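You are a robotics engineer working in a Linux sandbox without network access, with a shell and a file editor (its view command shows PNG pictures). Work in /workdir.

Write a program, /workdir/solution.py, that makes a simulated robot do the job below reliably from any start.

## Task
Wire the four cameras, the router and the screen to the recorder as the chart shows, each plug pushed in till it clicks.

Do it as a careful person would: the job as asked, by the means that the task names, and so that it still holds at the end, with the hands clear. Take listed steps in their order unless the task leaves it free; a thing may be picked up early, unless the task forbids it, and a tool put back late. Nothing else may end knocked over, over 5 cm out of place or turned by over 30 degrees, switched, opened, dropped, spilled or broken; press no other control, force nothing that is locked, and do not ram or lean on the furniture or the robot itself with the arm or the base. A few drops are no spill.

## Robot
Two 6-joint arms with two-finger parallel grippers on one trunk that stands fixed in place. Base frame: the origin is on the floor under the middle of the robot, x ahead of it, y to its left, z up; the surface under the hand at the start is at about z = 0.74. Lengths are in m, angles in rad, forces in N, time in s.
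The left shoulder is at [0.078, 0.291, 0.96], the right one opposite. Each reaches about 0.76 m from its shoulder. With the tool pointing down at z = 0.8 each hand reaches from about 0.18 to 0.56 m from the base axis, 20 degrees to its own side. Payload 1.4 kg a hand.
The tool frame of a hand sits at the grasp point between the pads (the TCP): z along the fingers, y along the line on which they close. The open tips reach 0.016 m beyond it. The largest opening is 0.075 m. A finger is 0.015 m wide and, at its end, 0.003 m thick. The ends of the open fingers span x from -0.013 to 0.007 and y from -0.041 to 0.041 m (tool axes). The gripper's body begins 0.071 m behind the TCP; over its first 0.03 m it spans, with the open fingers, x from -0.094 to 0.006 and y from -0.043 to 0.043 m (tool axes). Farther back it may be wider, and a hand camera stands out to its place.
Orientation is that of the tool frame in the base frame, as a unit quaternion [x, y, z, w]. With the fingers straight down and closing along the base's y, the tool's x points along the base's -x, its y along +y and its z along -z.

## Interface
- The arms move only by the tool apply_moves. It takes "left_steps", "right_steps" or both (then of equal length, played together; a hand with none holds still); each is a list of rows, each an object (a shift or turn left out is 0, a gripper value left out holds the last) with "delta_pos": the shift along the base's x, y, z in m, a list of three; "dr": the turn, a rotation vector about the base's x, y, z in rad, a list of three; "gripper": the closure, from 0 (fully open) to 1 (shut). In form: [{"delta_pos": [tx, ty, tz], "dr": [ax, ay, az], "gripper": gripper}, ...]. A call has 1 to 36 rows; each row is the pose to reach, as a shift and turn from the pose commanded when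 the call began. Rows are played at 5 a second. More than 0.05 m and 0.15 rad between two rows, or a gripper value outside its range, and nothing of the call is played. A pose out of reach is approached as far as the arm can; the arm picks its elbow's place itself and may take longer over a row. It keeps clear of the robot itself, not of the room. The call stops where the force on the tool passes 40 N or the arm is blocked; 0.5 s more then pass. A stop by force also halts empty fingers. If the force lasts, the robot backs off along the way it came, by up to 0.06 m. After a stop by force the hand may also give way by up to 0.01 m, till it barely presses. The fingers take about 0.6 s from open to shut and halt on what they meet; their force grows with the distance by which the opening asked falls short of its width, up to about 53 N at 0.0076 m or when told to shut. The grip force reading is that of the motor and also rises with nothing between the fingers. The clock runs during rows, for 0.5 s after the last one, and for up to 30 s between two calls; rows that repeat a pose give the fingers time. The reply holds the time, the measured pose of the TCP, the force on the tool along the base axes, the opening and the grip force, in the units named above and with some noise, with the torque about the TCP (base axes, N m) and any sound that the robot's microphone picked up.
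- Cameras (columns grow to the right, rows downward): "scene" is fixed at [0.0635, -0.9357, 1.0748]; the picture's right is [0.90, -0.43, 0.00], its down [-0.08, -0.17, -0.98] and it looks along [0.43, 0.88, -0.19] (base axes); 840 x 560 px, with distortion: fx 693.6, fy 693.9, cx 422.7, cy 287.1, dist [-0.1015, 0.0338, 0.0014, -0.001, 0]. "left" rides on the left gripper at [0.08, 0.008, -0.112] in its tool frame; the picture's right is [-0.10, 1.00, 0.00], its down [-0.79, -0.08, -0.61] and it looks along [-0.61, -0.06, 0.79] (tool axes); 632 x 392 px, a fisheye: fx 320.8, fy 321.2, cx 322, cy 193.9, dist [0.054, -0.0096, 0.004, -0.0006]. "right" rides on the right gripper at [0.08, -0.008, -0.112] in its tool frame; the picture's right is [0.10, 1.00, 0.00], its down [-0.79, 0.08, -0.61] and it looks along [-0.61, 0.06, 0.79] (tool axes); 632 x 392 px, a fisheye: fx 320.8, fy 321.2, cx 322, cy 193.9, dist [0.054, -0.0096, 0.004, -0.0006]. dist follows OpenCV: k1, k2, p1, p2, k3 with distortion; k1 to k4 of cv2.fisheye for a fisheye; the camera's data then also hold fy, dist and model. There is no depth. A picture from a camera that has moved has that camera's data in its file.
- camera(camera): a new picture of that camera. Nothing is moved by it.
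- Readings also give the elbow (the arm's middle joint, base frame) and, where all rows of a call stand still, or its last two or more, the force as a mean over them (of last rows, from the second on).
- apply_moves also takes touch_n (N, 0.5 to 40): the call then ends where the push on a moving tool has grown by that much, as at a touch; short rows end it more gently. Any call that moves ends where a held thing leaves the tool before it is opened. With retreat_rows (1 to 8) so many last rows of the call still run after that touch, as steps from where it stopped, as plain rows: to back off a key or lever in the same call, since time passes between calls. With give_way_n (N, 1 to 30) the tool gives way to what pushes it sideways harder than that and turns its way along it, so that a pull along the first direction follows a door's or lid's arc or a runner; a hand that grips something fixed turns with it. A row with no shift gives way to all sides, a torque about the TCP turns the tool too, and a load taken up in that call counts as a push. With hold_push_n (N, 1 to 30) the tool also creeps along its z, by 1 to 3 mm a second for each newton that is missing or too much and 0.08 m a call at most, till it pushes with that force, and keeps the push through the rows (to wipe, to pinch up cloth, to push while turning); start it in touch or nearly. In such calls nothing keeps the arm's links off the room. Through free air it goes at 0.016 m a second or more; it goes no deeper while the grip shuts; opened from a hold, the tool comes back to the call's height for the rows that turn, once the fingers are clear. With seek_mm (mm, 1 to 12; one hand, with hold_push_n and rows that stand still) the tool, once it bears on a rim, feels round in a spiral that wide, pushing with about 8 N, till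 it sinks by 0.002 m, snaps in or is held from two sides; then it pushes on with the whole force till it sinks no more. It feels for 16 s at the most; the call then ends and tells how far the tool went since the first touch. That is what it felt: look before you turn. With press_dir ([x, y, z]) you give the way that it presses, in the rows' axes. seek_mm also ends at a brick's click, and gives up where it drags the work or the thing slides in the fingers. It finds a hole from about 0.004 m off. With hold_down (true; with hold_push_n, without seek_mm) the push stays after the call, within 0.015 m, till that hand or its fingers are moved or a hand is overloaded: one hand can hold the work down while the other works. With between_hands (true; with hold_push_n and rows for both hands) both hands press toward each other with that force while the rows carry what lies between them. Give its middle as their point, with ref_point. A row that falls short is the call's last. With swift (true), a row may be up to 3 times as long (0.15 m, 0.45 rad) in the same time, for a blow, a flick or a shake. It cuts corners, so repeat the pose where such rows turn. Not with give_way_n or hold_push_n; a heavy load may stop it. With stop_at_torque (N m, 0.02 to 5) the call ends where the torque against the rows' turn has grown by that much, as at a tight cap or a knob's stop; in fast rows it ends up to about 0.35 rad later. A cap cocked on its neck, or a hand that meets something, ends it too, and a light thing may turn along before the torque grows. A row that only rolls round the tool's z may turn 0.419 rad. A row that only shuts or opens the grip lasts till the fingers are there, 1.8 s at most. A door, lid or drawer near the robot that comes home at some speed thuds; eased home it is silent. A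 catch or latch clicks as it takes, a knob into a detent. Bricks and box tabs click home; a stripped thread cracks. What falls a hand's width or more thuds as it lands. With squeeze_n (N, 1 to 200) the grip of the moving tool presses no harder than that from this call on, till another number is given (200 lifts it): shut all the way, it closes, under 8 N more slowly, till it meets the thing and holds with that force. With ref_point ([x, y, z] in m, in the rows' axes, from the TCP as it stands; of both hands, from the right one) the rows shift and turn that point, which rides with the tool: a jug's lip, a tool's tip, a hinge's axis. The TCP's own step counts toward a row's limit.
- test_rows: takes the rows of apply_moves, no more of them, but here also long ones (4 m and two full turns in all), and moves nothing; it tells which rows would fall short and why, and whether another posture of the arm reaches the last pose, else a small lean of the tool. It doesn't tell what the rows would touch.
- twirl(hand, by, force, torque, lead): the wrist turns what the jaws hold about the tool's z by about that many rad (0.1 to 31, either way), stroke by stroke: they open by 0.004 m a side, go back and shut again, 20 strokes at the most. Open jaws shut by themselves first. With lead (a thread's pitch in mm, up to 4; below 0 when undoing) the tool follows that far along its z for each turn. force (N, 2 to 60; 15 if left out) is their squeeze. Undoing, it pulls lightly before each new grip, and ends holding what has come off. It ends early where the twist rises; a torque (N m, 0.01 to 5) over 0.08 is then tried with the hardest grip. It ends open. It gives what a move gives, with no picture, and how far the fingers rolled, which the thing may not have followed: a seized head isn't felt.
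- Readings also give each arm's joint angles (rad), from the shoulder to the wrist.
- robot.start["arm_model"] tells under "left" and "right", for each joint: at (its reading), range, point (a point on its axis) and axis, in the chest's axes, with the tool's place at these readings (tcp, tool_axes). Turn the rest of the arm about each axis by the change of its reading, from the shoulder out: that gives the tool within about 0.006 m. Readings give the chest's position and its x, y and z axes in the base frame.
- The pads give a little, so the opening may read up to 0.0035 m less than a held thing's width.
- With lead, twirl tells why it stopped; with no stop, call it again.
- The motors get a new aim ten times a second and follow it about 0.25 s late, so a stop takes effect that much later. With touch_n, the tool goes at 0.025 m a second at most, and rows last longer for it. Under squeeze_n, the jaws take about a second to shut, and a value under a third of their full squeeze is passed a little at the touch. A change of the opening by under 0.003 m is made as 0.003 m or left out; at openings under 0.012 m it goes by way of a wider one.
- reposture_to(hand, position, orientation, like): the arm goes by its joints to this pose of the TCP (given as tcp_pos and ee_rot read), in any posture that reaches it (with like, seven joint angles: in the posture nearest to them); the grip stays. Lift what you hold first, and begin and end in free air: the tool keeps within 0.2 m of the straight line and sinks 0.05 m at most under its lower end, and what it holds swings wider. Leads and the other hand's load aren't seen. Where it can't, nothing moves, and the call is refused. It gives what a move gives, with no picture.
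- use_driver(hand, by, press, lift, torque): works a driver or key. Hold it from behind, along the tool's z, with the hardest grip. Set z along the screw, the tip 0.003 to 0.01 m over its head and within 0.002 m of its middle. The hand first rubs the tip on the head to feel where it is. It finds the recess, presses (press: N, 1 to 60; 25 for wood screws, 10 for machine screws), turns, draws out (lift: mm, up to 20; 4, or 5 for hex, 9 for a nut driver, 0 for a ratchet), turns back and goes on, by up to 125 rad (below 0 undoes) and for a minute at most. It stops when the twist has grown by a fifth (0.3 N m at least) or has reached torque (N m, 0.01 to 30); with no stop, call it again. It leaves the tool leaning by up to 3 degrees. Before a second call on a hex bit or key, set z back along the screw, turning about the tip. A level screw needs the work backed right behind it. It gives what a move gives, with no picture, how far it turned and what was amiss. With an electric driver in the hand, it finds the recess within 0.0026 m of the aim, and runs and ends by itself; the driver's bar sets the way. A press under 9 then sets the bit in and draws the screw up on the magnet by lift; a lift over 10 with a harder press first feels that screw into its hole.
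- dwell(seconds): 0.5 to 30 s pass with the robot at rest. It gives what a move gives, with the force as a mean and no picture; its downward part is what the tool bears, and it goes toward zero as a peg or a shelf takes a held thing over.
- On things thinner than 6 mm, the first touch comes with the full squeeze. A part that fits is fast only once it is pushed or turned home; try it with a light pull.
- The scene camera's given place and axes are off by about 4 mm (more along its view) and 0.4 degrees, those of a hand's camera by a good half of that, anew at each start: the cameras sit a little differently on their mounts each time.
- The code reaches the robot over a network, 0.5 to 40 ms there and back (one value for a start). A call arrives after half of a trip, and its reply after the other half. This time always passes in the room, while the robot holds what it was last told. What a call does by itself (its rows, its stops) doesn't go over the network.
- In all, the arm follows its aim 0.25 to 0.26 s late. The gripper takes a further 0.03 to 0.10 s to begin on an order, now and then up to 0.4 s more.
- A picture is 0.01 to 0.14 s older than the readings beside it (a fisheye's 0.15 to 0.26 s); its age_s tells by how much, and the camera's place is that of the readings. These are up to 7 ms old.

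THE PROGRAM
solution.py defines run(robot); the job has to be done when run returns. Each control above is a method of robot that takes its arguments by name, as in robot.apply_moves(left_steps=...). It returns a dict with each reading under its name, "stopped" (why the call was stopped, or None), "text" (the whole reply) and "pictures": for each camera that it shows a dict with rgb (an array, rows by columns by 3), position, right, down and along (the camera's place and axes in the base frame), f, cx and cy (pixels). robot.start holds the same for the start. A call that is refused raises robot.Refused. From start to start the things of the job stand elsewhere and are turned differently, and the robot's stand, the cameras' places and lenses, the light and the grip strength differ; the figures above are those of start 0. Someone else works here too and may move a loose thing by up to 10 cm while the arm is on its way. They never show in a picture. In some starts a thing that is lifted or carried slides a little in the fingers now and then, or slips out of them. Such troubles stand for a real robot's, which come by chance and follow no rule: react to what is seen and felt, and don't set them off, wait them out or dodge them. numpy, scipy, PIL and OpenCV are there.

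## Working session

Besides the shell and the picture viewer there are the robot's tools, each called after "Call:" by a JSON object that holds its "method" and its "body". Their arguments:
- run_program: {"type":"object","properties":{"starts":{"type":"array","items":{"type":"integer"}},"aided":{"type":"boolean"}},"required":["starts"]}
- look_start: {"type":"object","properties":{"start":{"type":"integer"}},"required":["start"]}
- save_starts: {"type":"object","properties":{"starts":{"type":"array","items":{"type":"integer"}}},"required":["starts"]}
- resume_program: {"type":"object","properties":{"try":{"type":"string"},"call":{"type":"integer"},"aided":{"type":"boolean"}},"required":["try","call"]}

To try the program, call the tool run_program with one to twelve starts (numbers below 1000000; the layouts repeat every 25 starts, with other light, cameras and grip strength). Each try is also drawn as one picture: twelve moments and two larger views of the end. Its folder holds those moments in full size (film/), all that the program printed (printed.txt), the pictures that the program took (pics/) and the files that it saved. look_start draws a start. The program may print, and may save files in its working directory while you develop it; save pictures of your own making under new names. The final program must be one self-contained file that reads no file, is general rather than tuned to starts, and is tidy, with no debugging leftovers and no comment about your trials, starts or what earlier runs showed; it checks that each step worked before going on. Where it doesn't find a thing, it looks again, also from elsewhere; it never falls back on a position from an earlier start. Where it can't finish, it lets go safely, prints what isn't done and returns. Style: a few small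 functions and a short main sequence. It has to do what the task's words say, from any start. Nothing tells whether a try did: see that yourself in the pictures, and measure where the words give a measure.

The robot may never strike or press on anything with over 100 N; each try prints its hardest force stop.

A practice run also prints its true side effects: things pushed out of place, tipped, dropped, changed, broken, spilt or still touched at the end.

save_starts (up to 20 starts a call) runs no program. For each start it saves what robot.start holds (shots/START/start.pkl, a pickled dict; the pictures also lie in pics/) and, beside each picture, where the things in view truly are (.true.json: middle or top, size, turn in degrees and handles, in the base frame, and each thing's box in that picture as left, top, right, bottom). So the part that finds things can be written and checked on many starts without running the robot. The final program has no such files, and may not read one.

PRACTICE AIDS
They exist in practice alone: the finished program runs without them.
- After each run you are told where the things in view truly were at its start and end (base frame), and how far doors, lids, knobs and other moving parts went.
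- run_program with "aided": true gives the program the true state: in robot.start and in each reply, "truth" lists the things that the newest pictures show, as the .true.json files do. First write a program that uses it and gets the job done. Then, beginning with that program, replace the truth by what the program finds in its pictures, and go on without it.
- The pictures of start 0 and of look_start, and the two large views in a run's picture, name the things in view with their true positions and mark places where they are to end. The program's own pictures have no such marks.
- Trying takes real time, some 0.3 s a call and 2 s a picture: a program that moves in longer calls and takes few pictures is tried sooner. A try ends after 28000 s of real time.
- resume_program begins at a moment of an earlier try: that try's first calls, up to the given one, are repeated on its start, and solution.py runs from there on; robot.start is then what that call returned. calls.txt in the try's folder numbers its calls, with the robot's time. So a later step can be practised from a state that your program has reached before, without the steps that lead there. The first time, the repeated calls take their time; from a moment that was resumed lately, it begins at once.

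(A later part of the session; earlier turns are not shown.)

```bash
cd /workdir && cp -r src src_043 && cat src/10_geometry.py src/20_view.py src/30_model.py
```

```text
"""Wire four cameras, a router and a screen to a recorder.

Everything is planned in the bench frame: its origin lies on the table under the middle of the
recorder's front, x points into the devices, y to the left and z up.  Each arm learns where it
truly is in that frame from the labels and sockets that its hand camera sees.
"""
from collections import Counter
from dataclasses import dataclass, replace
from functools import cached_property, lru_cache
from itertools import combinations, pairwise, product

import cv2
import numpy as np
from scipy.ndimage import maximum_filter1d
from scipy.spatial import cKDTree
from scipy.spatial.transform import Rotation

# The chart: the colour of each lead, and the two sockets that it joins.  MONITOR is the screen's own socket.
CHART = {"blue": ("GATE", "1"), "yellow": ("YARD", "2"), "green": ("PORCH", "3"),
         "red": ("JETTY", "4"), "white": ("ROUTER", "NET"), "black": ("MONITOR", "SCREEN")}
# The order of work: the leads that lie under the sockets come first, and those that have to cross the others last.
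ORDER = "white", "black", "green", "blue", "yellow", "red"

# The row of devices: y of each socket, all at one height in the plane x = 0.
SOCKET_Y = {"YARD": .3650, "GATE": .2899, "ROUTER": .2019, "NET": .1150, "1": .0690, "2": .0230,
            "3": -.0229, "4": -.0689, "SCREEN": -.1149, "MONITOR": -.2077, "JETTY": -.3094, "PORCH": -.3842}
SOCKET_Z = .045
TABLE_EDGE = -.32  # x of the near edge
CORD_LENGTH = .48
HALF_LEAD = .25    # from the middle of a lead to its plugs
WIDE_OPEN = .075


# ---------------------------------------------------------------- geometry

def turn(vector):
    return cv2.Rodrigues(np.asarray(vector, float))[0]


def turn_vector(matrix):
    return Rotation.from_matrix(matrix).as_rotvec()


def unit(v):
    return v / (np.linalg.norm(v, axis=-1, keepdims=True) + 1e-12)


def wrap(angle):
    return (angle + np.pi) % (2 * np.pi) - np.pi


def excess(value, limit):
    return np.maximum(0, value - limit)


def flat(spots, z):
    """Points at this height, from x and y given as complex numbers."""
    return np.stack([spots.real, spots.imag, np.full(np.shape(spots), z)], axis=-1)


class Pose:
    """A rigid placement: position p and rotation matrix R."""

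    def __init__(self, p=(0, 0, 0), R=np.eye(3)):
        self.p, self.R = np.array(p, float), R

    def __mul__(self, other):
        return Pose(self.p + self.R @ other.p, self.R @ other.R)

    def __call__(self, points):
        return np.asarray(points) @ self.R.T + self.p

    def inverse(self):
        return Pose(-self.p @ self.R, self.R.T)

    def shifted(self, x=0., y=0., z=0.):
        return Pose(self.p + (x, y, z), self.R)

    def nudged(self, step):
        """This pose after a shift and a turn (six numbers) in its own axes."""
        return self * Pose(step[:3], turn(step[3:]))

    def step_to(self, other):
        between = self.inverse() * other
        return np.r_[between.p, turn_vector(between.R)]

    @property
    def spot(self):
        return complex(*self.p[:2])

    @property
    def heading(self):
        return np.arctan2(self.R[1, 0], self.R[0, 0])


def level(p, yaw=0.):
    return Pose(p, turn([0, 0, yaw]))


def tool_pose(p, yaw, tilt):
    """The fingers point down, then swing forward by tilt; forward is the direction yaw."""
    return Pose(p, turn([0, 0, yaw]) @ turn([0, np.pi - tilt, 0]))


def tool_yaw(tool):
    return np.arctan2(-tool.R[0, 1], tool.R[1, 1])


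def slopes(function, x, h=1e-5):
    """The value of a vector function and its Jacobian."""
    value = function(x)
    return value, np.stack([(function(x + h * e) - value) / h for e in np.eye(len(x))], axis=1)


def robust_fit(misfit, x, information, rounds=6):
    """Minimise misfit (in standard deviations) with a Gaussian prior about zero; outliers fade."""
    for k in range(rounds):
        e, J = slopes(misfit, x)
        scale = max(2., 1.5 * np.median(abs(e))) if k < rounds - 2 else 2.
        w = 1 / (1 + (e / scale) ** 2)
        known = J.T @ (J * w[:, None]) + information
        x = x - np.linalg.solve(known, J.T @ (w * e) + information @ x)
    return x, np.linalg.inv(known)


def peak_offset(a, b, c):
    return (a - c) / (2 * (a - 2 * b + c) - 1e-9)


# ---------------------------------------------------------------- pictures

def finger_corners(side, opening):
    """Corners of a hull round one finger (side is 1 or -1), in the tool frame."""
    hull = np.array([(.006, 0, .016), (.006, .003, .016), (-.003, 0, .016), (-.003, .003, .016),
                     (.003, 0, -.071), (.003, .026, -.056), (.003, .026, -.068), (-.07, 0, -.071)])
    return (hull + (0, opening / 2, 0)) * (1, side, 1)


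class View:
    """A picture of a hand camera with its lens and its place in the bench frame."""

    def __init__(self, picture, pose, mount, opening):
        self.rgb = picture["rgb"]
        self.focal = np.array([picture["f"], picture["fy"]])
        self.centre = np.array([picture["cx"], picture["cy"]])
        self.lens = np.array(picture["dist"], float)
        self.pose, self.mount, self.opening = pose, mount, opening
        self.marks, self.likenesses, self.leads = [], {}, {}

    def pixels(self, points, pose=None):
        pose = pose or self.pose
        v = (np.asarray(points) - pose.p) @ pose.R
        r = np.hypot(v[..., 0], v[..., 1]) + 1e-12
        a = np.arctan2(r, v[..., 2])
        bent = a * np.polyval(np.r_[self.lens[::-1], 1], a * a)
        return v[..., :2] * (bent / r)[..., None] * self.focal + self.centre

    def rays(self, pixels):
        v = (np.asarray(pixels) - self.centre) / self.focal
        a = bent = np.linalg.norm(v, axis=-1, keepdims=True) + 1e-12
        for _ in range(4):
            a = bent / np.polyval(np.r_[self.lens[::-1], 1], a * a)
        return np.concatenate([v / bent * np.sin(a), np.cos(a)], axis=-1) @ self.pose.R.T

    def at_height(self, pixels, z):
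        rays = self.rays(pixels)
        return self.pose.p + rays * (z - self.pose.p[2]) / np.minimum(rays[..., 2:], -1e-3)

    @cached_property
    def grey(self):
        return cv2.cvtColor(self.rgb, cv2.COLOR_RGB2GRAY).astype(np.float32)

    @cached_property
    def smooth(self):
        return cv2.GaussianBlur(self.rgb.astype(np.float32), (0, 0), .7)

    @cached_property
    def shades(self):
        return np.log(self.smooth + 10)

    @cached_property
    def clear(self):
        """1 where the camera looks past its own gripper, else 0."""
        mask = np.ones(self.rgb.shape[:2], np.uint8)
        body = [(x, y, z) for x in (-.094, -.04, .006) for y in np.linspace(-.046, .046, 5) for z in (-.069, -.11)]
        for part in (finger_corners(1, self.opening), finger_corners(-1, self.opening), body):
            cv2.fillConvexPoly(mask, cv2.convexHull(self.pixels(part, self.mount).round().astype(np.int32)), 0)
        return cv2.erode(mask, np.ones((7, 7), np.uint8)).astype(np.float32)


def sample(image, pixels):
    """The image's values at these pixels; zero outside it."""
    where = np.asarray(pixels, np.float32)
    values = cv2.remap(image, where.reshape(len(where), -1, 2), None, cv2.INTER_LINEAR)
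    return values.reshape(where.shape[:-1] + image.shape[2:])


# ---------------------------------------------------------------- the fronts of the devices

# Print on the fronts: text, y and z of its middle, width and height (mm); light ink 1, dark ink -1.
PRINT = [("YARD", 365.6, 65.05, 40, 10.6, -1), ("GATE", 290.1, 65.1, 40, 10.6, -1),
         ("ROUTER", 201.8, 65, 40, 7, -1), ("NET", 114.8, 65.2, 33, 11.6, 1), ("1", 68.9, 65.1, 8.5, 11.6, 1),
         ("2", 23.5, 65.15, 8.5, 11.6, 1), ("3", -22.6, 64.75, 8.7, 11.6, 1), ("4", -69.1, 64.75, 9.3, 11.6, 1),
         ("SCREEN", -114.4, 65.1, 40, 7, 1), ("SCREEN", -207.35, 65, 40, 7, 1),
         ("JETTY", -309.15, 65, 40, 9, -1), ("PORCH", -384, 65.05, 40, 8, -1), ("4", 43.3, 15.9, 7, 8.7, 1),
         ("CAMERA", 9, 16.2, 54.5, 8.7, 1), ("RECORDER", -57.9, 16.1, 71, 8.7, 1)]
# The typeface: blank before, width of and blank after each letter, in thousandths of its size.
LETTERS = dict(A=(25, 672, 25), C=(41, 651, 30), D=(67, 613, 42), E=(67, 561, 39), G=(41, 681, 56),
               H=(67, 588, 67), J=(15, 475, 66), M=(67, 699, 67), N=(67, 588, 67), O=(41, 695, 42),
               P=(67, 566, 34), R=(67, 635, 20), S=(29, 599, 39), T=(11, 589, 11), U=(60, 601, 61),
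               Y=(17, 633, 17))
DOTS = 8  # dots per millimetre in the drawings of the marks


def draw_letter(letter):
    sheet = np.zeros((160, 160), np.uint8)
    cv2.putText(sheet, letter, (20, 110), cv2.FONT_HERSHEY_SIMPLEX, 3.4, 255, 15)
    if letter == "1":
        cv2.line(sheet, (38, 110), (76, 110), 255, 13)
    x, y, w, h = cv2.boundingRect(sheet)
    return sheet[y:y + h, x:x + w] / 255


def draw_word(text, width, height):
    ends = np.cumsum([LETTERS.get(letter, (40, 476, 40)) for letter in text]).reshape(-1, 3)[:, :2]
    ends = ((ends - ends.min()) / np.ptp(ends) * width * DOTS).round().astype(int)
    sheet = np.zeros((int(height * DOTS), ends.max()))
    for letter, (a, b) in zip(text, ends):
        sheet[:, a:b] = cv2.resize(draw_letter(letter), (b - a, len(sheet)), interpolation=cv2.INTER_AREA)
    return sheet


def draw_socket(name):
    width, height = (15.2, 5.8) if name in CHART["black"] else (13, 9.3)
    rim, hole = (-.3, -1) if name in ("YARD", "GATE", "ROUTER", "JETTY", "PORCH") else (.8, -.3)
    return np.pad(np.full((int(height * DOTS), int(width * DOTS)), float(hole)), 7, constant_values=rim)


def with_margin(sheet):
    spare = [int(np.ceil(n / DOTS / 2 + 2)) * 2 * DOTS - n for n in sheet.shape]
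    return np.pad(sheet, [(n // 2, n - n // 2) for n in spare]).astype(np.float32)


@lru_cache(None)
def front_marks():
    """Every label and socket, as its place in the bench frame and a drawing of it."""
    words = [((.0003, y / 1000, z / 1000), ink * draw_word(text, w, h)) for text, y, z, w, h, ink in PRINT]
    sockets = [((0, y, SOCKET_Z), draw_socket(name)) for name, y in SOCKET_Y.items()]
    return [(np.array(place), with_margin(sheet)) for place, sheet in words + sockets]


def match_mark(view, place, drawing, reach, grain):
    """Where on the front plane the view shows this mark, within reach (mm across and up), or None."""
    half = np.array(drawing.shape) / DOTS / 2000
    probe = view.pixels(place + [(0, 0, 0), (0, .001, 0), (0, 0, .001)])
    blur = np.linalg.norm(np.linalg.inv((probe[1:] - probe[0]).T), axis=1)
    if reach[0] < 20:
        area = [(0, a * half[1], b * half[0]) for a in np.linspace(-1, 1, 7) for b in (-1, 1)]
        if blur.max() > 2.6 or sample(view.clear, view.pixels(place + area)).min() < .5:
            return None
    blur = np.minimum(blur, 2) * DOTS * .9
    wanted = cv2.GaussianBlur(drawing, (0, 0), sigmaX=blur[0], sigmaY=blur[1], borderType=cv2.BORDER_REPLICATE)
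    wanted = cv2.resize(wanted, None, fx=1 / DOTS / grain, fy=1 / DOTS / grain, interpolation=cv2.INTER_AREA)
    spare = (np.array(reach) / grain).astype(int)
    y, z = np.meshgrid(*[((n - 1) / 2 - np.arange(n)) * grain / 1000 for n in wanted.shape[::-1] + 2 * spare])
    seen = sample(view.grey, view.pixels(place + np.dstack([0 * y, y, z])))
    score = cv2.matchTemplate(seen, wanted, cv2.TM_CCOEFF_NORMED)
    _, best, _, (i, j) = cv2.minMaxLoc(score)
    if best < .65 or not (0 < i < 2 * spare[0] and 0 < j < 2 * spare[1]):
        return None
    at = np.array([i + peak_offset(*score[j, i - 1:i + 2]), j + peak_offset(*score[j - 1:j + 2, i])])
    return place + np.r_[0, (spare - at) * grain / 1000]


def match_marks(view, reach, grain):
    """Marks that the view shows and that agree with one another: their places and their pixels."""
    pairs = [(place, match_mark(view, place, drawing, reach, grain)) for place, drawing in front_marks()]
    pairs = np.array([pair for pair in pairs if pair[1] is not None]).reshape(-1, 2, 3)
    if reach[0] > 5:
        a, b = (pairs[..., 1] + 1j * pairs[..., 2]).T
        agreed = np.zeros(len(a), bool)
        for i, j in combinations(range(len(a)), 2):
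            stretch = (b[i] - b[j]) / (a[i] - a[j])
            near = abs(b[i] + stretch * (a - a[i]) - b) < .005
            if abs(stretch - 1) < .2 and near.sum() > agreed.sum():
                agreed = near
        pairs = pairs[agreed]
    return pairs[:, 0], view.pixels(pairs[:, 1])


# ---------------------------------------------------------------- where an arm truly is

JOINTS = [0, 1, 3, 4, 5, 6]  # the readings that belong to moving joints


class ArmModel:
    """Kinematics of one arm and a running estimate of how the true arm departs from its readings."""

    OFFSET, BENCH, MOUNT, SAG, PLAY = slice(0, 6), slice(6, 12), slice(12, 18), 18, slice(19, 25)
    PLAY_SPREAD = np.array([.003, .002, .003, .004, .004, .004])
    WAIST = Pose((.08, 0, .65))  # where the stand bends under a push
    STAND_EDGE = .151, .854      # x and z of the stand's upper front edge
    # Balls round the hand (middle in the tool frame, radius) that the robot keeps off itself.
    BALLS = np.array([(.086, 0, -.124, .028), (0, .016, 0, .026), (0, -.016, 0, .026),
                      (-.013, .021, -.056, .04), (-.013, -.021, -.056, .04), (-.07, 0, -.08, .06)])

    def __init__(self, start, side):
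        model, picture = start["arm_model"][side], start["pictures"][side]
        chest = np.array(start["chest position"])
        self.rest = np.array(model["at"])[JOINTS]
        self.limits = np.array(model["range"])[JOINTS].T
        self.points = np.array(model["point"])[JOINTS] + chest
        self.axes = unit(np.array(model["axis"])[JOINTS])
        self.rest_tool = Pose(chest + model["tcp"], turn(turn_vector(np.array(model["tool_axes"]).T)))
        camera = np.array([picture[axis] for axis in ("right", "down", "along")]).T
        self.q = np.array(start[side + "_joint angles"])[JOINTS]
        self.given_mount = self.read_tool(self.q).inverse() * Pose(picture["position"], turn(turn_vector(camera)))
        self.sway = Pose()
        self.state = np.zeros(25)
        self.state[self.OFFSET] = 0, .004, .012, 0, 0, 0
        self.state[self.BENCH] = .5, -.05, .74, 0, 0, 0
        self.state[self.SAG] = .04
        spread = np.r_[.008, .008, .012, .06, .03, .06, .1, .15, .006, .003, .003, .04,
                       [.0015] * 3, [.003] * 3, .02, self.PLAY_SPREAD]
        self.doubt = np.diag(spread ** 2)

    def links(self, q):
        """How each link has moved from rest at these joint angles."""
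        moved, result = Pose(), []
        for point, axis, angle in zip(self.points, self.axes, q - self.rest):
            R = turn(axis * angle)
            moved = moved * Pose(point - R @ point, R)
            result.append(moved)
        return result

    def read_tool(self, q):
        """The tool in the base frame, as the robot itself reckons it."""
        return self.links(q)[-1] * self.rest_tool

    def bench(self, state=None):
        return self.sway.nudged((self.state if state is None else state)[self.BENCH])

    def mount(self, state=None):
        return self.given_mount.nudged((self.state if state is None else state)[self.MOUNT])

    def true_angles(self, q, state):
        angles = q + state[self.OFFSET] + state[self.PLAY]
        angles[1] += state[self.SAG] * (.26 * np.sin(q[1]) + .25 * np.sin(q[1] + q[2]) - .35)
        return angles

    def tool(self, q, state=None):
        """The true tool in the bench frame."""
        state = self.state if state is None else state
        return self.bench(state).inverse() * self.read_tool(self.true_angles(q, state))

    def camera(self, state=None):
        return self.tool(self.q, state) * self.mount(state)

    def solve(self, tool, q=None):
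        """Joint readings that put the true tool at this pose, or None."""
        goal = self.bench() * tool
        if q is None:
            out = goal.p - self.points[0]
            bearing = np.arctan2(out[1], out[0])
            q = np.array([bearing, .7, 1.5, .5, 1.57, wrap(bearing - tool_yaw(goal))])
            q[[0, 5]] *= self.axes[0, 2]
        for _ in range(25):
            links = self.links(self.true_angles(q, self.state))
            now = links[-1] * self.rest_tool
            miss = np.r_[goal.p - now.p, cv2.Rodrigues(goal.R @ now.R.T)[0].ravel()]
            if abs(miss).max() < 3e-5:
                return q
            axes = np.array([link.R @ axis for link, axis in zip(links, self.axes)])
            arms = now.p - np.array([link(point) for link, point in zip(links, self.points)])
            J = np.vstack([np.cross(axes, arms).T, axes.T])
            step = np.linalg.solve(J.T @ J + 1e-6 * np.eye(6), J.T @ miss)
            q = q + step * min(1, .4 / abs(step).max())
        return None

    def body_gap(self, q):
        """How far the hand is from the stand and from its own upper arm, both as read and in truth."""
        links = self.links(q)
        tools = links[-1] * self.rest_tool, self.read_tool(self.true_angles(q, self.state))
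        balls = np.array([tool(self.BALLS[:, :3]) for tool in tools])
        upper_arm = links[1](np.linspace(*self.points[1:3], 14))
        to_arm = np.linalg.norm(balls[:, :, None] - upper_arm, axis=3).min(axis=2) - .048
        to_stand = np.linalg.norm(np.maximum(balls[..., ::2] - self.STAND_EDGE, 0), axis=2)
        return (np.minimum(to_arm, to_stand) - self.BALLS[:, 3]).min()

    def leeway(self, q):
        """How far (rad) these angles are from a joint limit, a straight elbow and the robot's body."""
        if q is None:
            return -1.
        return min((q - self.limits[0]).min(), (self.limits[1] - q).min(), q[2] - .45, 10 * self.body_gap(q))

    def moved_to(self, q, lean):
        """Take new readings and the stand's backward lean; what was known of a joint's play fades as it turns."""
        self.sway = self.WAIST * Pose(R=turn([0, lean, 0])) * self.WAIST.inverse()
        keep = np.ones(25)
        keep[self.PLAY] = .97 * np.exp(-abs(q - self.q) / .1)
        self.q, self.state = q, self.state * keep
        self.doubt = self.doubt * np.outer(keep, keep)
        self.doubt[self.PLAY, self.PLAY] += np.diag(self.PLAY_SPREAD ** 2 * (1 - keep[self.PLAY] ** 2))

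    def learn(self, view, first=None):
        """Place the view by the marks in it and improve the estimate; first holds rough matches, if any."""
        expected = self.camera()
        _, H = slopes(lambda state: expected.step_to(self.camera(state)), self.state)
        spread = H @ self.doubt @ H.T
        prior, step = np.linalg.inv(spread), np.zeros(6)
        stages = [(None, None, 2.)] * (first is not None) + [((10, 10), .5, .5), ((2, 2), .25, .15)]
        for reach, grain, noise in stages:
            places, pixels = match_marks(view, reach, grain) if reach else first
            if len(places) < 2:
                view.pose = expected
                return
            step, left = robust_fit(lambda s: (view.pixels(places, expected.nudged(s)) - pixels).ravel() / noise,
                                    step, prior, 6 if reach else 12)
            view.pose = expected.nudged(step)
        marks = places[np.linalg.norm(view.pixels(places) - pixels, axis=1) < .7]
        if len(marks) < 2 or (len(marks) < 6 and step @ prior @ step > 40):
            view.pose = expected
            return
        gain = self.doubt @ H.T @ prior
        self.doubt = self.doubt - gain @ (spread - left) @ gain.T
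        for _ in range(3):
            self.state = self.state + gain @ (step - expected.step_to(self.camera()))
        view.mount, view.marks = self.mount(), marks

    def find_bench(self, view):
        """Search the whole view for the row of devices; tell whether it was found."""
        saved = self.state.copy(), self.doubt.copy()
        trials = []
        for distance in np.arange(.40, .63, .03):
            self.state[self.BENCH.start] = distance
            view.pose = self.camera()
            trials.append((match_marks(view, (220, 50), 1), distance))
        first, self.state[self.BENCH.start] = max(trials, key=lambda trial: len(trial[0][0]))
        self.learn(view, first)
        if len(view.marks) < 8:
            self.state, self.doubt = saved
        return len(view.marks) >= 8
```

```bash
cd /workdir && cat src/50_arm.py src/62_haul.py src/65_regrip.py
```

```text
# ---------------------------------------------------------------- moving an arm

class Setback(Exception):
    """A step did not work; the plug has to be looked for anew."""


def fell_short(reply):
    return bool(reply.get("stopped")) or "out of reach" in reply.get("text", "")


class Arm:
    """One arm, moved by true poses in the bench frame."""

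    STIFFNESS = np.array([80, 80, 80, 10, 10, 10])         # N m for each rad that a motor lags its aim
    GIVE = np.array([.11, .11, .11, .022, .04, .02])       # how far a link yields for each rad of that lag
    SWAY = .021                                            # the same of the stand, for the wrist's lag
    BACKLASH = np.array([.002, 0, 0, 0, .001, .001])
    LAG = np.array([.0065, .017, .009, .002, .008, .008])  # how far friction holds a moving link back
    TRIM = np.array([.012, .015, .015, .03, .03, .03])     # the most that one move corrects the aim by
    MOST_LAG = .47                                         # beyond this the arm counts as blocked

    def __init__(self, robot, side):
        self.robot, self.side = robot, side
        self.sign = 1 if side == "left" else -1
        self.model = ArmModel(robot.start, side)
        self.aim = self.motors = self.model.q
        self.slack = np.zeros(6)
        self.clicks = self.pops = 0
        self.read(robot.start)

    def read(self, reply):
        motors = np.array(reply[self.side + "_joint angles"])[JOINTS]
        position, J = slopes(lambda angles: self.model.read_tool(angles).p, motors)
        motors += J.T @ np.linalg.solve(J @ J.T + .02 * np.eye(3), reply[self.side + "_tcp_pos"] - position)
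        if fell_short(reply):
            self.aim = motors
        self.slack = np.clip(self.slack + motors - self.motors, -self.BACKLASH, self.BACKLASH)
        self.motors, self.lag, self.clock = motors, self.aim - motors, reply["t"]
        self.model.moved_to(motors - self.slack - self.GIVE * self.lag, -self.SWAY * self.lag[3])
        self.opening, self.squeeze = reply[self.side + "_width"], reply[self.side + "_grasp_force"]
        self.clicks += any(sound in str(reply.get("heard")) for sound in ("snap", "click"))
        self.pops += "pop" in str(reply.get("heard"))

    @property
    def tool(self):
        return self.model.tool(self.model.q)

    @property
    def shoulder(self):
        return (self.model.bench().inverse() * Pose(self.model.points[0])).spot

    def leeway(self, tool):
        return self.model.leeway(self.model.solve(tool))

    def leeway_above(self, tool):
        """The lesser leeway of this pose and of the one aloft over it."""
        leeway = self.leeway(tool)
        return min(leeway, self.leeway(self.aloft(tool))) if leeway > 0 else leeway

    def angles(self, tool):
        """The joint angles for a pose near the present one."""
        q = self.model.solve(tool, self.model.q)
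        if q is None:
            raise Setback("the arm does not reach")
        return q

    def aloft(self, tool):
        """The nearest pose above and before this one from which the hand can travel freely."""
        tool = Pose((min(tool.p[0], -.08), tool.p[1], max(tool.p[2], .085)), tool.R)
        tool = tool.shifted(x=-max(0, tool(hand_points(WIDE_OPEN))[:, 0].max() + .005))
        balls = self.model.BALLS
        before, above = ((self.model.bench() * tool)(balls[:, :3])[:, ::2] - self.model.STAND_EDGE).T
        reach = (balls[:, 3] + .015) ** 2 - np.maximum(before, 0) ** 2
        return tool.shifted(z=np.max(np.sqrt(abs(reach)) - above, where=reach > 0, initial=0))

    def picture(self):
        picture = self.robot.camera(camera=self.side)["pictures"][self.side]
        return View(picture, self.model.camera(), self.model.mount(), self.opening)

    def look(self):
        view = self.picture()
        self.model.learn(view)
        return view

    def rows(self, a, b):
        """Poses from one set of joint angles to another, each no farther from the last than a row may be."""
        end = self.model.read_tool(b)
        step = self.model.read_tool(a).step_to(end)
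        if np.linalg.norm(step[:3]) < .049 and np.linalg.norm(step[3:]) < .145:
            return [end]
        return self.rows(a, (a + b) / 2) + self.rows((a + b) / 2, b)

    def play(self, aims, opening=None):
        """Send the motors through these joint angles; tell whether nothing stopped them."""
        poses = [self.model.read_tool(self.aim)]
        for a, b in zip([self.aim] + aims, aims):
            poses += self.rows(a, b)
        grip = {} if opening is None else {"gripper": float(np.clip(1 - opening / WIDE_OPEN, 0, 1))}
        for first in range(0, len(poses) - 1, 36):
            start, *later = poses[first:first + 37]
            rows = [{"delta_pos": (pose.p - start.p).tolist(), "dr": turn_vector(pose.R @ start.R.T).tolist(), **grip}
                    for pose in later]
            reply = self.robot.apply_moves(**{self.side + "_steps": rows})
            if fell_short(reply):
                break
        self.aim = aims[-1]
        self.read(reply)
        return not fell_short(reply)

    def rest(self, seconds):
        return self.play([self.aim] * 5 * seconds)

    def set_fingers(self, opening):
        any(self.play([self.aim] * 3, opening) for _ in range(2))

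    def aims_for(self, angles):
        """Aims that lead the joints through these angles by as much as friction holds them back."""
        side, aims = np.clip((self.aim - self.model.q) / self.LAG, -1, 1), []
        for a, b in zip([self.model.q] + angles, angles):
            side = np.clip(side + (b - a) / .0015, -1, 1)
            aims.append(b + side * self.LAG)
        return aims

    def follow(self, angles, opening=None, free=True):
        """Go through these joint angles; what is left over after a move in free air corrects the next."""
        arrived = self.play(self.aims_for(angles + angles[-1:]), opening)
        if arrived and free:
            self.aim = self.aim + .8 * np.clip(self.model.q - angles[-1], -self.TRIM, self.TRIM)
        return arrived

    def glide(self, angles, opening=None, free=True):
        """Go from the first of these joint angles through the others, easing into the last."""
        end, before = angles[-1], angles[-2:][0]
        return self.follow(angles[1:-1] + [end + share * (before - end) for share in (.4, .1, 0)], opening, free)

    def trace(self, q, path, stride=.035):
        """Joint angles from q along straight lines through these poses, and whether they get to the last."""
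        angles, last = [q], self.model.tool(q)
        for goal in path:
            step = last.step_to(goal)
            count = int(max(np.linalg.norm(step[:3]) / stride, np.linalg.norm(step[3:]) / .11) + .95)
            for share in np.linspace(0, 1, max(count, goal is path[-1]) + 1)[1:]:
                q = self.model.solve(last.nudged(step * share), angles[-1])
                if self.model.leeway(q) > .02:
                    angles.append(q)
                elif q is not None and self.model.body_gap(q) < min(0, self.model.body_gap(angles[0])) - .002:
                    return angles, False
            last = goal
        return angles, q is angles[-1]

    def move(self, *path, stride=.035, free=True):
        """Go through these poses in straight lines, as far as the arm can; tell whether it got there."""
        angles, reached = self.trace(self.model.q, path, stride)
        return self.glide(angles, free=free) and reached

    def route(self, path):
        """Joint angles that lead over everything on the table to the path's first pose and along it, or None."""
        model, start, end = self.model, self.aloft(self.tool), self.aloft(path[0])
        up, over = (Pose((*low.p[:2], high.p[2]), low.R) for low, high in ((self.tool, start), (path[0], end)))
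        there = model.solve(end)
        if model.leeway(there) < .03:
            return None
        (leaving, _), (arriving, reached) = self.trace(model.q, (up, start)), self.trace(there, (over, *path))
        count = int(max(abs(there - leaving[-1]).max() / .12, np.linalg.norm(end.p - start.p) / .035))
        crossing = [model.solve(self.aloft(model.tool(q)), q) for q in np.linspace(leaving[-1], there, count + 2)[1:-1]]
        angles = leaving + [q for q in crossing if model.leeway(q) > .02] + arriving
        return [a for a, b in zip(angles, angles[1:]) if abs(a - b).max() > .001] + angles[-1:] if reached else None

    def travel(self, *path, opening=None):
        """Go over everything to the path's first pose and along it; tell whether the hand got there."""
        angles = self.route(path)
        return bool(angles) and self.glide(angles, opening)

    def park(self):
        any(self.travel(parked(self), opening=.05) for _ in range(3))

    def creep(self, goal, run_up):
        """Come to a pose finely: every joint ends on a slow, steady turn."""
        q = self.angles(goal)
        run = q - self.angles(goal.shifted(*run_up))
        run = np.copysign(np.maximum(abs(run), .016), run)
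        self.follow([q - share * run for share in np.r_[1, np.linspace(1, 0, 8)]])

    def strain(self, point):
        """How far the aims have to lead for this point of the tool to push along x with one newton."""
        lag = slopes(lambda q: self.model.tool(q)(point), self.model.q)[1][0] / self.STIFFNESS
        return lag * (1 + self.GIVE) - self.SWAY * lag[3] * np.eye(6)[1]

    def push(self, poses, point, first, last):
        """Go through these poses, pushing along x at this point with a force that runs from first to last."""
        strain = self.strain(point)
        forces = np.minimum(np.linspace(first, last, len(poses) + 1)[1:], self.MOST_LAG / abs(strain).max())
        aims = self.aims_for([self.angles(pose) for pose in poses])
        return self.play([aim + force * strain for aim, force in zip(aims, forces)])


# ---------------------------------------------------------------- keeping clear

# Boxes (lowest and highest corner) round the devices, the cameras' heads, the screen, the aerials and the chart.
FIXTURES = [((0, -.43, 0), (.3, .41, .075)), ((.013, .26, 0), (.3, .395, .165)), ((.013, -.415, 0), (.3, -.28, .165)),
            ((.043, -.275, 0), (.3, -.14, .182)), ((.057, .165, 0), (.3, .24, .133)), ((.128, -.43, 0), (.3, .41, .45))]


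def finger_front(z):
    """The x of a finger's sloping front edge, in the tool frame."""
    return np.interp(-z, (-.016, 0, .035, .057), (-.004, -.013, -.048, -.094))


@lru_cache(None)
def hand_points(opening):
    """Points all over the fingers, the gripper's body and its camera, in the tool frame."""
    points = list(product(np.linspace(-.094, .006, 7), np.linspace(-.043, .043, 7), (-.071, -.101)))
    points += product((-.075, -.045, -.015), (-.03, 0, .03), (-.13, -.16, -.2))
    points += product((.068, .085, .1), (-.022, 0, .022), (-.102, -.118, -.134))
    for z in np.linspace(.016, -.064, 11):
        thickness = np.interp(-z, (-.016, .056), (.003, .026))
        for share, side, outer in product(np.linspace(0, 1, 6), (-1, 1), (0, 1)):
            y = side * (opening / 2 + outer * thickness * (1 - .6 * share))
            points.append((.006 + share * (finger_front(z) - .006), y, z))
    return np.array(points)


class Cell:
    """Both arms, the sockets that they have filled or begun to fill, and where the loose plugs were last seen."""

    def __init__(self, robot):
        self.arms = [Arm(robot, side) for side in ("left", "right")]
        self.busy = None
        self.filled, self.begun = set(), set()
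        self.pops_at_click = {}
        self.last_seen, self.astray = {}, set()
        self.views, self.sightings = [], []

    @property
    def pops(self):
        """How often a plug was heard to come out."""
        return sum(arm.pops for arm in self.arms)

    def from_base(self, x):
        """The x in the bench frame of what is this far ahead of the robot's middle."""
        return x - self.arms[0].model.bench().p[0]

    @property
    def near_limit(self):
        """The x where the table ends, or where the robot's stand keeps the hands off it."""
        return max(TABLE_EDGE + .005, self.from_base(.21))

    def overhang(self, spot):
        """How far this spot lies in under the cords that hang out of sockets."""
        return max([0] + [.11 - abs(spot - 1j * SOCKET_Y[socket]) for socket in self.filled])

    def anchors(self, colour):
        """Where the cord of this lead leaves its plugs that are home."""
        return [complex(-.04, SOCKET_Y[socket]) for socket in CHART[colour] if socket in self.filled]

    def clearance(self, tool, opening):
        """The least distance from the hand to the devices and to the plugs in them."""
        plugs = [((-.042, SOCKET_Y[name] - .01, .038), (0, SOCKET_Y[name] + .01, .052)) for name in self.filled]
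        boxes = np.array(FIXTURES + plugs)
        points = tool(hand_points(round(opening, 3)))[:, None]
        return np.maximum(boxes[:, 0] - points, points - boxes[:, 1]).max(axis=2).min()

    def travel(self, arm, *path, opening=None):
        """Let an arm travel, with the other out of its way."""
        if self.busy is not arm and arm.route(path):
            self.park()
            self.busy = arm
        return self.busy is arm and arm.travel(*path, opening=opening)

    def look_from(self, arm, pose, opening=WIDE_OPEN):
        """Add the view from this pose to the present views; tell whether the hand got there."""
        arrived = self.travel(arm, arm.aloft(pose), opening=opening)
        if arrived:
            self.views.append(arm.look())
        return arrived

    def park(self):
        """Take the arm that has been working out of the other's way."""
        if self.busy:
            self.busy.park()
        self.busy = None


def parked(arm):
    """A pose where a hand is clear of everything."""
    return arm.model.bench().inverse() * tool_pose((.3, arm.sign * .42, .97), arm.sign * .3, .2)


def find_devices(cell, arm):
    """Let an arm find the row of devices and learn its own errors; tell whether it did."""
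    for x, y, tilt in ((.31, .16, .7), (.28, .1, .8), (.33, .22, .6), (.26, .2, .9)):
        arm.move(arm.model.bench().inverse() * tool_pose((x, arm.sign * y - .05, .93), 0, tilt))
        if arm.model.find_bench(arm.picture()):
            cell.busy = arm
            for x, y, yaw, tilt in ((-.14, .1, -.8, .6), (-.2, .05, 0, .3), (-.14, .22, .5, .6)):
                cell.look_from(arm, tool_pose((x, arm.sign * y, .13), arm.sign * yaw, tilt))
            cell.park()
            return True
    return False


# ---------------------------------------------------------------- moving a whole lead

def find_middle(cell, job):
    """The spot of a loose lead that is farthest from its plugs, and the direction in which these lie from it."""
    sightings = survey(cell, job)
    if not sightings:
        raise Setback("its plugs are not in sight")
    x, y, _ = sightings[0].lying((-.2, 0, 0))
    cell.look_from(job.hand, tool_pose((max(x - .05, cell.from_base(.3)), y, .14), 0, .3))
    spots = lead_spots(cell, [job.colour])
    plugs = np.array([sighting.pose.spot for sighting in sightings])
    distances = abs(spots[:, None] - plugs).min(axis=1)
    if not any(abs(distances - .2) < .08):
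        raise Setback("its middle is not in sight")
    middle = spots[(distances * (distances < .28)).argmax()]
    return middle, np.angle(plugs.mean() - middle)


def dangling(arm, yaw, places):
    """Poses at these spots and heights, turned as near to this yaw as the arm allows; high ones lean outward."""
    poses = [tool_pose(flat(spot, z), np.angle(spot - arm.shoulder), .15 + 1.6 * z) for spot, z in places]
    roll = wrap(tool_yaw(poses[-1]) - yaw)
    paths = ([pose * level((0, 0, 0), np.clip(roll, -most, most)) for pose in poses] for most in (1.7, 1.3, .8))
    return next(filter(arm.route, paths), poses)


def open_spot(cell, job, arms, margin):
    """A bare spot before the recorder, within the reach of these arms and this far from the table's edge."""
    spots = (np.arange(TABLE_EDGE + margin, -.135, .01) + 1j * np.arange(-.1, .2, .01)[:, None]).ravel()
    cost = 10 * excess(.07, elbow_room(cell, job, spots)) + abs(spots + .2)
    cost += 10 * excess(cell.from_base(.29), spots.real)
    cost += 10 * sum(excess(abs(spots - arm.shoulder), .48) for arm in arms)
    return spots[cost.argmin()]


def landing(cell, job, side):
    """Where to lay a lead's middle and its plugs, which dangle and have to come down far from the table's edge.

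    The arm of this side lays the plugs in a bare spot; the other arm lays the middle there.
    """
    if job.hand.sign == side:
        plugs = open_spot(cell, job, [job.hand], .13)
        return plugs + 1j * side * HALF_LEAD, plugs
    middle = open_spot(cell, job, cell.arms, .09)
    return middle, complex(max(middle.real, TABLE_EDGE + .15), middle.imag - side * HALF_LEAD)


def take_middle(cell, job):
    """Shut the fingers on a loose lead near its middle; returns the hold and the direction of its plugs."""
    middle, heading = find_middle(cell, job)
    halves = [plug_beyond(cell, job, middle, HALF_LEAD - .026, [middle + side * np.exp(1j * heading)])
              for side in (1j, -1j)]
    costs = [min([place[0] for place in places_to_grip(cell, job, half)], default=np.inf) for half in halves]
    return take(cell, job, halves[np.argmin(costs)]), heading


def haul(cell, job, side):
    """Lift a loose lead by its middle till it hangs free, and lay it on top of the others, middle to this side."""
    arm = job.hand
    held, heading = take_middle(cell, job)
    middle, plugs = landing(cell, job, side)
    yaw, height = tool_yaw(arm.tool), min(held.grasp.behind + .05, .36)
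    out = complex(max(-.17, cell.from_base(.3)), arm.tool.p[1] - .1 * np.sin(heading))
    if not carry(cell, held, *dangling(arm, yaw, [(out, .1), (out, height)]), leg=1):
        raise Setback("the lead could not be lifted")
    if arm.opening < .001:
        raise Setback("the lead slipped out of the fingers")
    arc = [(1, height), (.92, .25), (.6, .21), (.24, .13), (.06, .06), (0, .025)]
    way = dangling(arm, yaw - side * np.pi / 2 - heading, [(middle + share * (plugs - middle), z) for share, z in arc])
    if not (carry(cell, held, way[0]) and arm.rest(4) and carry(cell, held, *way)):
        raise Setback("the lead could not be laid where it should")
    let_go(arm)
    cell.last_seen[job.colour] = plugs


# ---------------------------------------------------------------- taking a plug anew, with the other hand's help

LOOSE = .036  # an opening in which a plug can be turned


def end_on(helper, roll, back=0.):
    """The helper's tool in the frame of a plug whose nose it holds; without roll it holds the narrow sides."""
    return Pose(R=turn([roll * helper.sign, 0, 0])) * tool_pose((.032 + back, 0, 0), np.pi, np.pi / 2)


def meeting_place(cell, held, helper):
    """A pose for the plug, near where it lay, in which both hands reach it with room to spare; or None."""
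    arm = held.arm
    across = turn([0, 0, helper.sign * np.pi / 2]) @ turn([0, -.4, 0])
    plugs = [arm.model.bench().inverse() * Pose((x, arm.sign * y, .87), across)
             for x in (.31, .35, .39) for y in (-.1, -.05, 0, .05, .1, .15)]
    grips = [(arm, held.grip), (arm, grip_on())]
    grips += [(helper, end_on(helper, roll, back)) for roll in (0, np.pi / 2) for back in (0, .06)]
    for plug in sorted(plugs, key=lambda plug: abs(plug.spot - held.taken_from.spot)):
        if all(cell.clearance(plug * grip, LOOSE) > .02 and hand.leeway(plug * grip) > .2 for hand, grip in grips):
            return plug
    return None


def hold_nose(helper, plug, roll):
    """Let the helper take the nose of a plug in this pose; tell whether it has it."""
    far, near, round_tip, goal = (plug * end_on(helper, roll, back) for back in (.06, .03, .005, 0))
    if not helper.travel(far, near, opening=LOOSE):
        return False
    helper.look()
    helper.creep(round_tip, near.p - round_tip.p)
    helper.set_fingers(.02)
    helper.move(goal, free=False)
    helper.set_fingers(0)
    return helper.opening > .002


def grip_anew(held, plug):
    """Shut the fingers on a plug that the helper holds in about this pose."""
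    arm = held.arm
    view = arm.look()
    camera = arm.model.camera()
    seen, plainness = see_held([view], held.job.colour, camera.inverse() * plug, .008)
    goal = Pose(camera(seen.p) if plainness > .3 else plug.p, plug.R) * grip_on()
    arm.creep(goal, -.008 * goal.R[:, 2])
    arm.set_fingers(0)
    held.grasp = Grasp(arm, LOOSE)
    held.sits_at(grip_on().inverse())


def regrip(cell, held):
    """Have the other hand hold the plug and roll it flat, to take it better; tell whether that was done."""
    arm, helper = held.arm, cell.arms[held.arm.sign > 0]
    place = nose_is_free(held.grip) and meeting_place(cell, held, helper)
    if not (place and carry(cell, held, place * held.grip)):
        return False
    held.check()
    arm.look()
    plug = arm.tool * held.grip.inverse()
    try:
        if not hold_nose(helper, plug, np.pi / 2 if held.lies_flat() or held.on_edge() else np.pi / 4):
            return False
        arm.set_fingers(LOOSE)
        arm.move(plug * grip_on())
        likely = 0 if helper.opening > 2 * held.shape.nose_top + .001 else np.pi / 2
        for roll in (likely, np.pi / 2 - likely, likely, np.pi / 4):
            arm.set_fingers(LOOSE)
            helper.move(plug * end_on(helper, roll))
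            grip_anew(held, plug)
            if held.lies_flat():
                return True
        held.check()
        return False
    finally:
        helper.set_fingers(.026)
        helper.move(helper.tool * Pose((0, 0, -.06)))
        helper.park()
```

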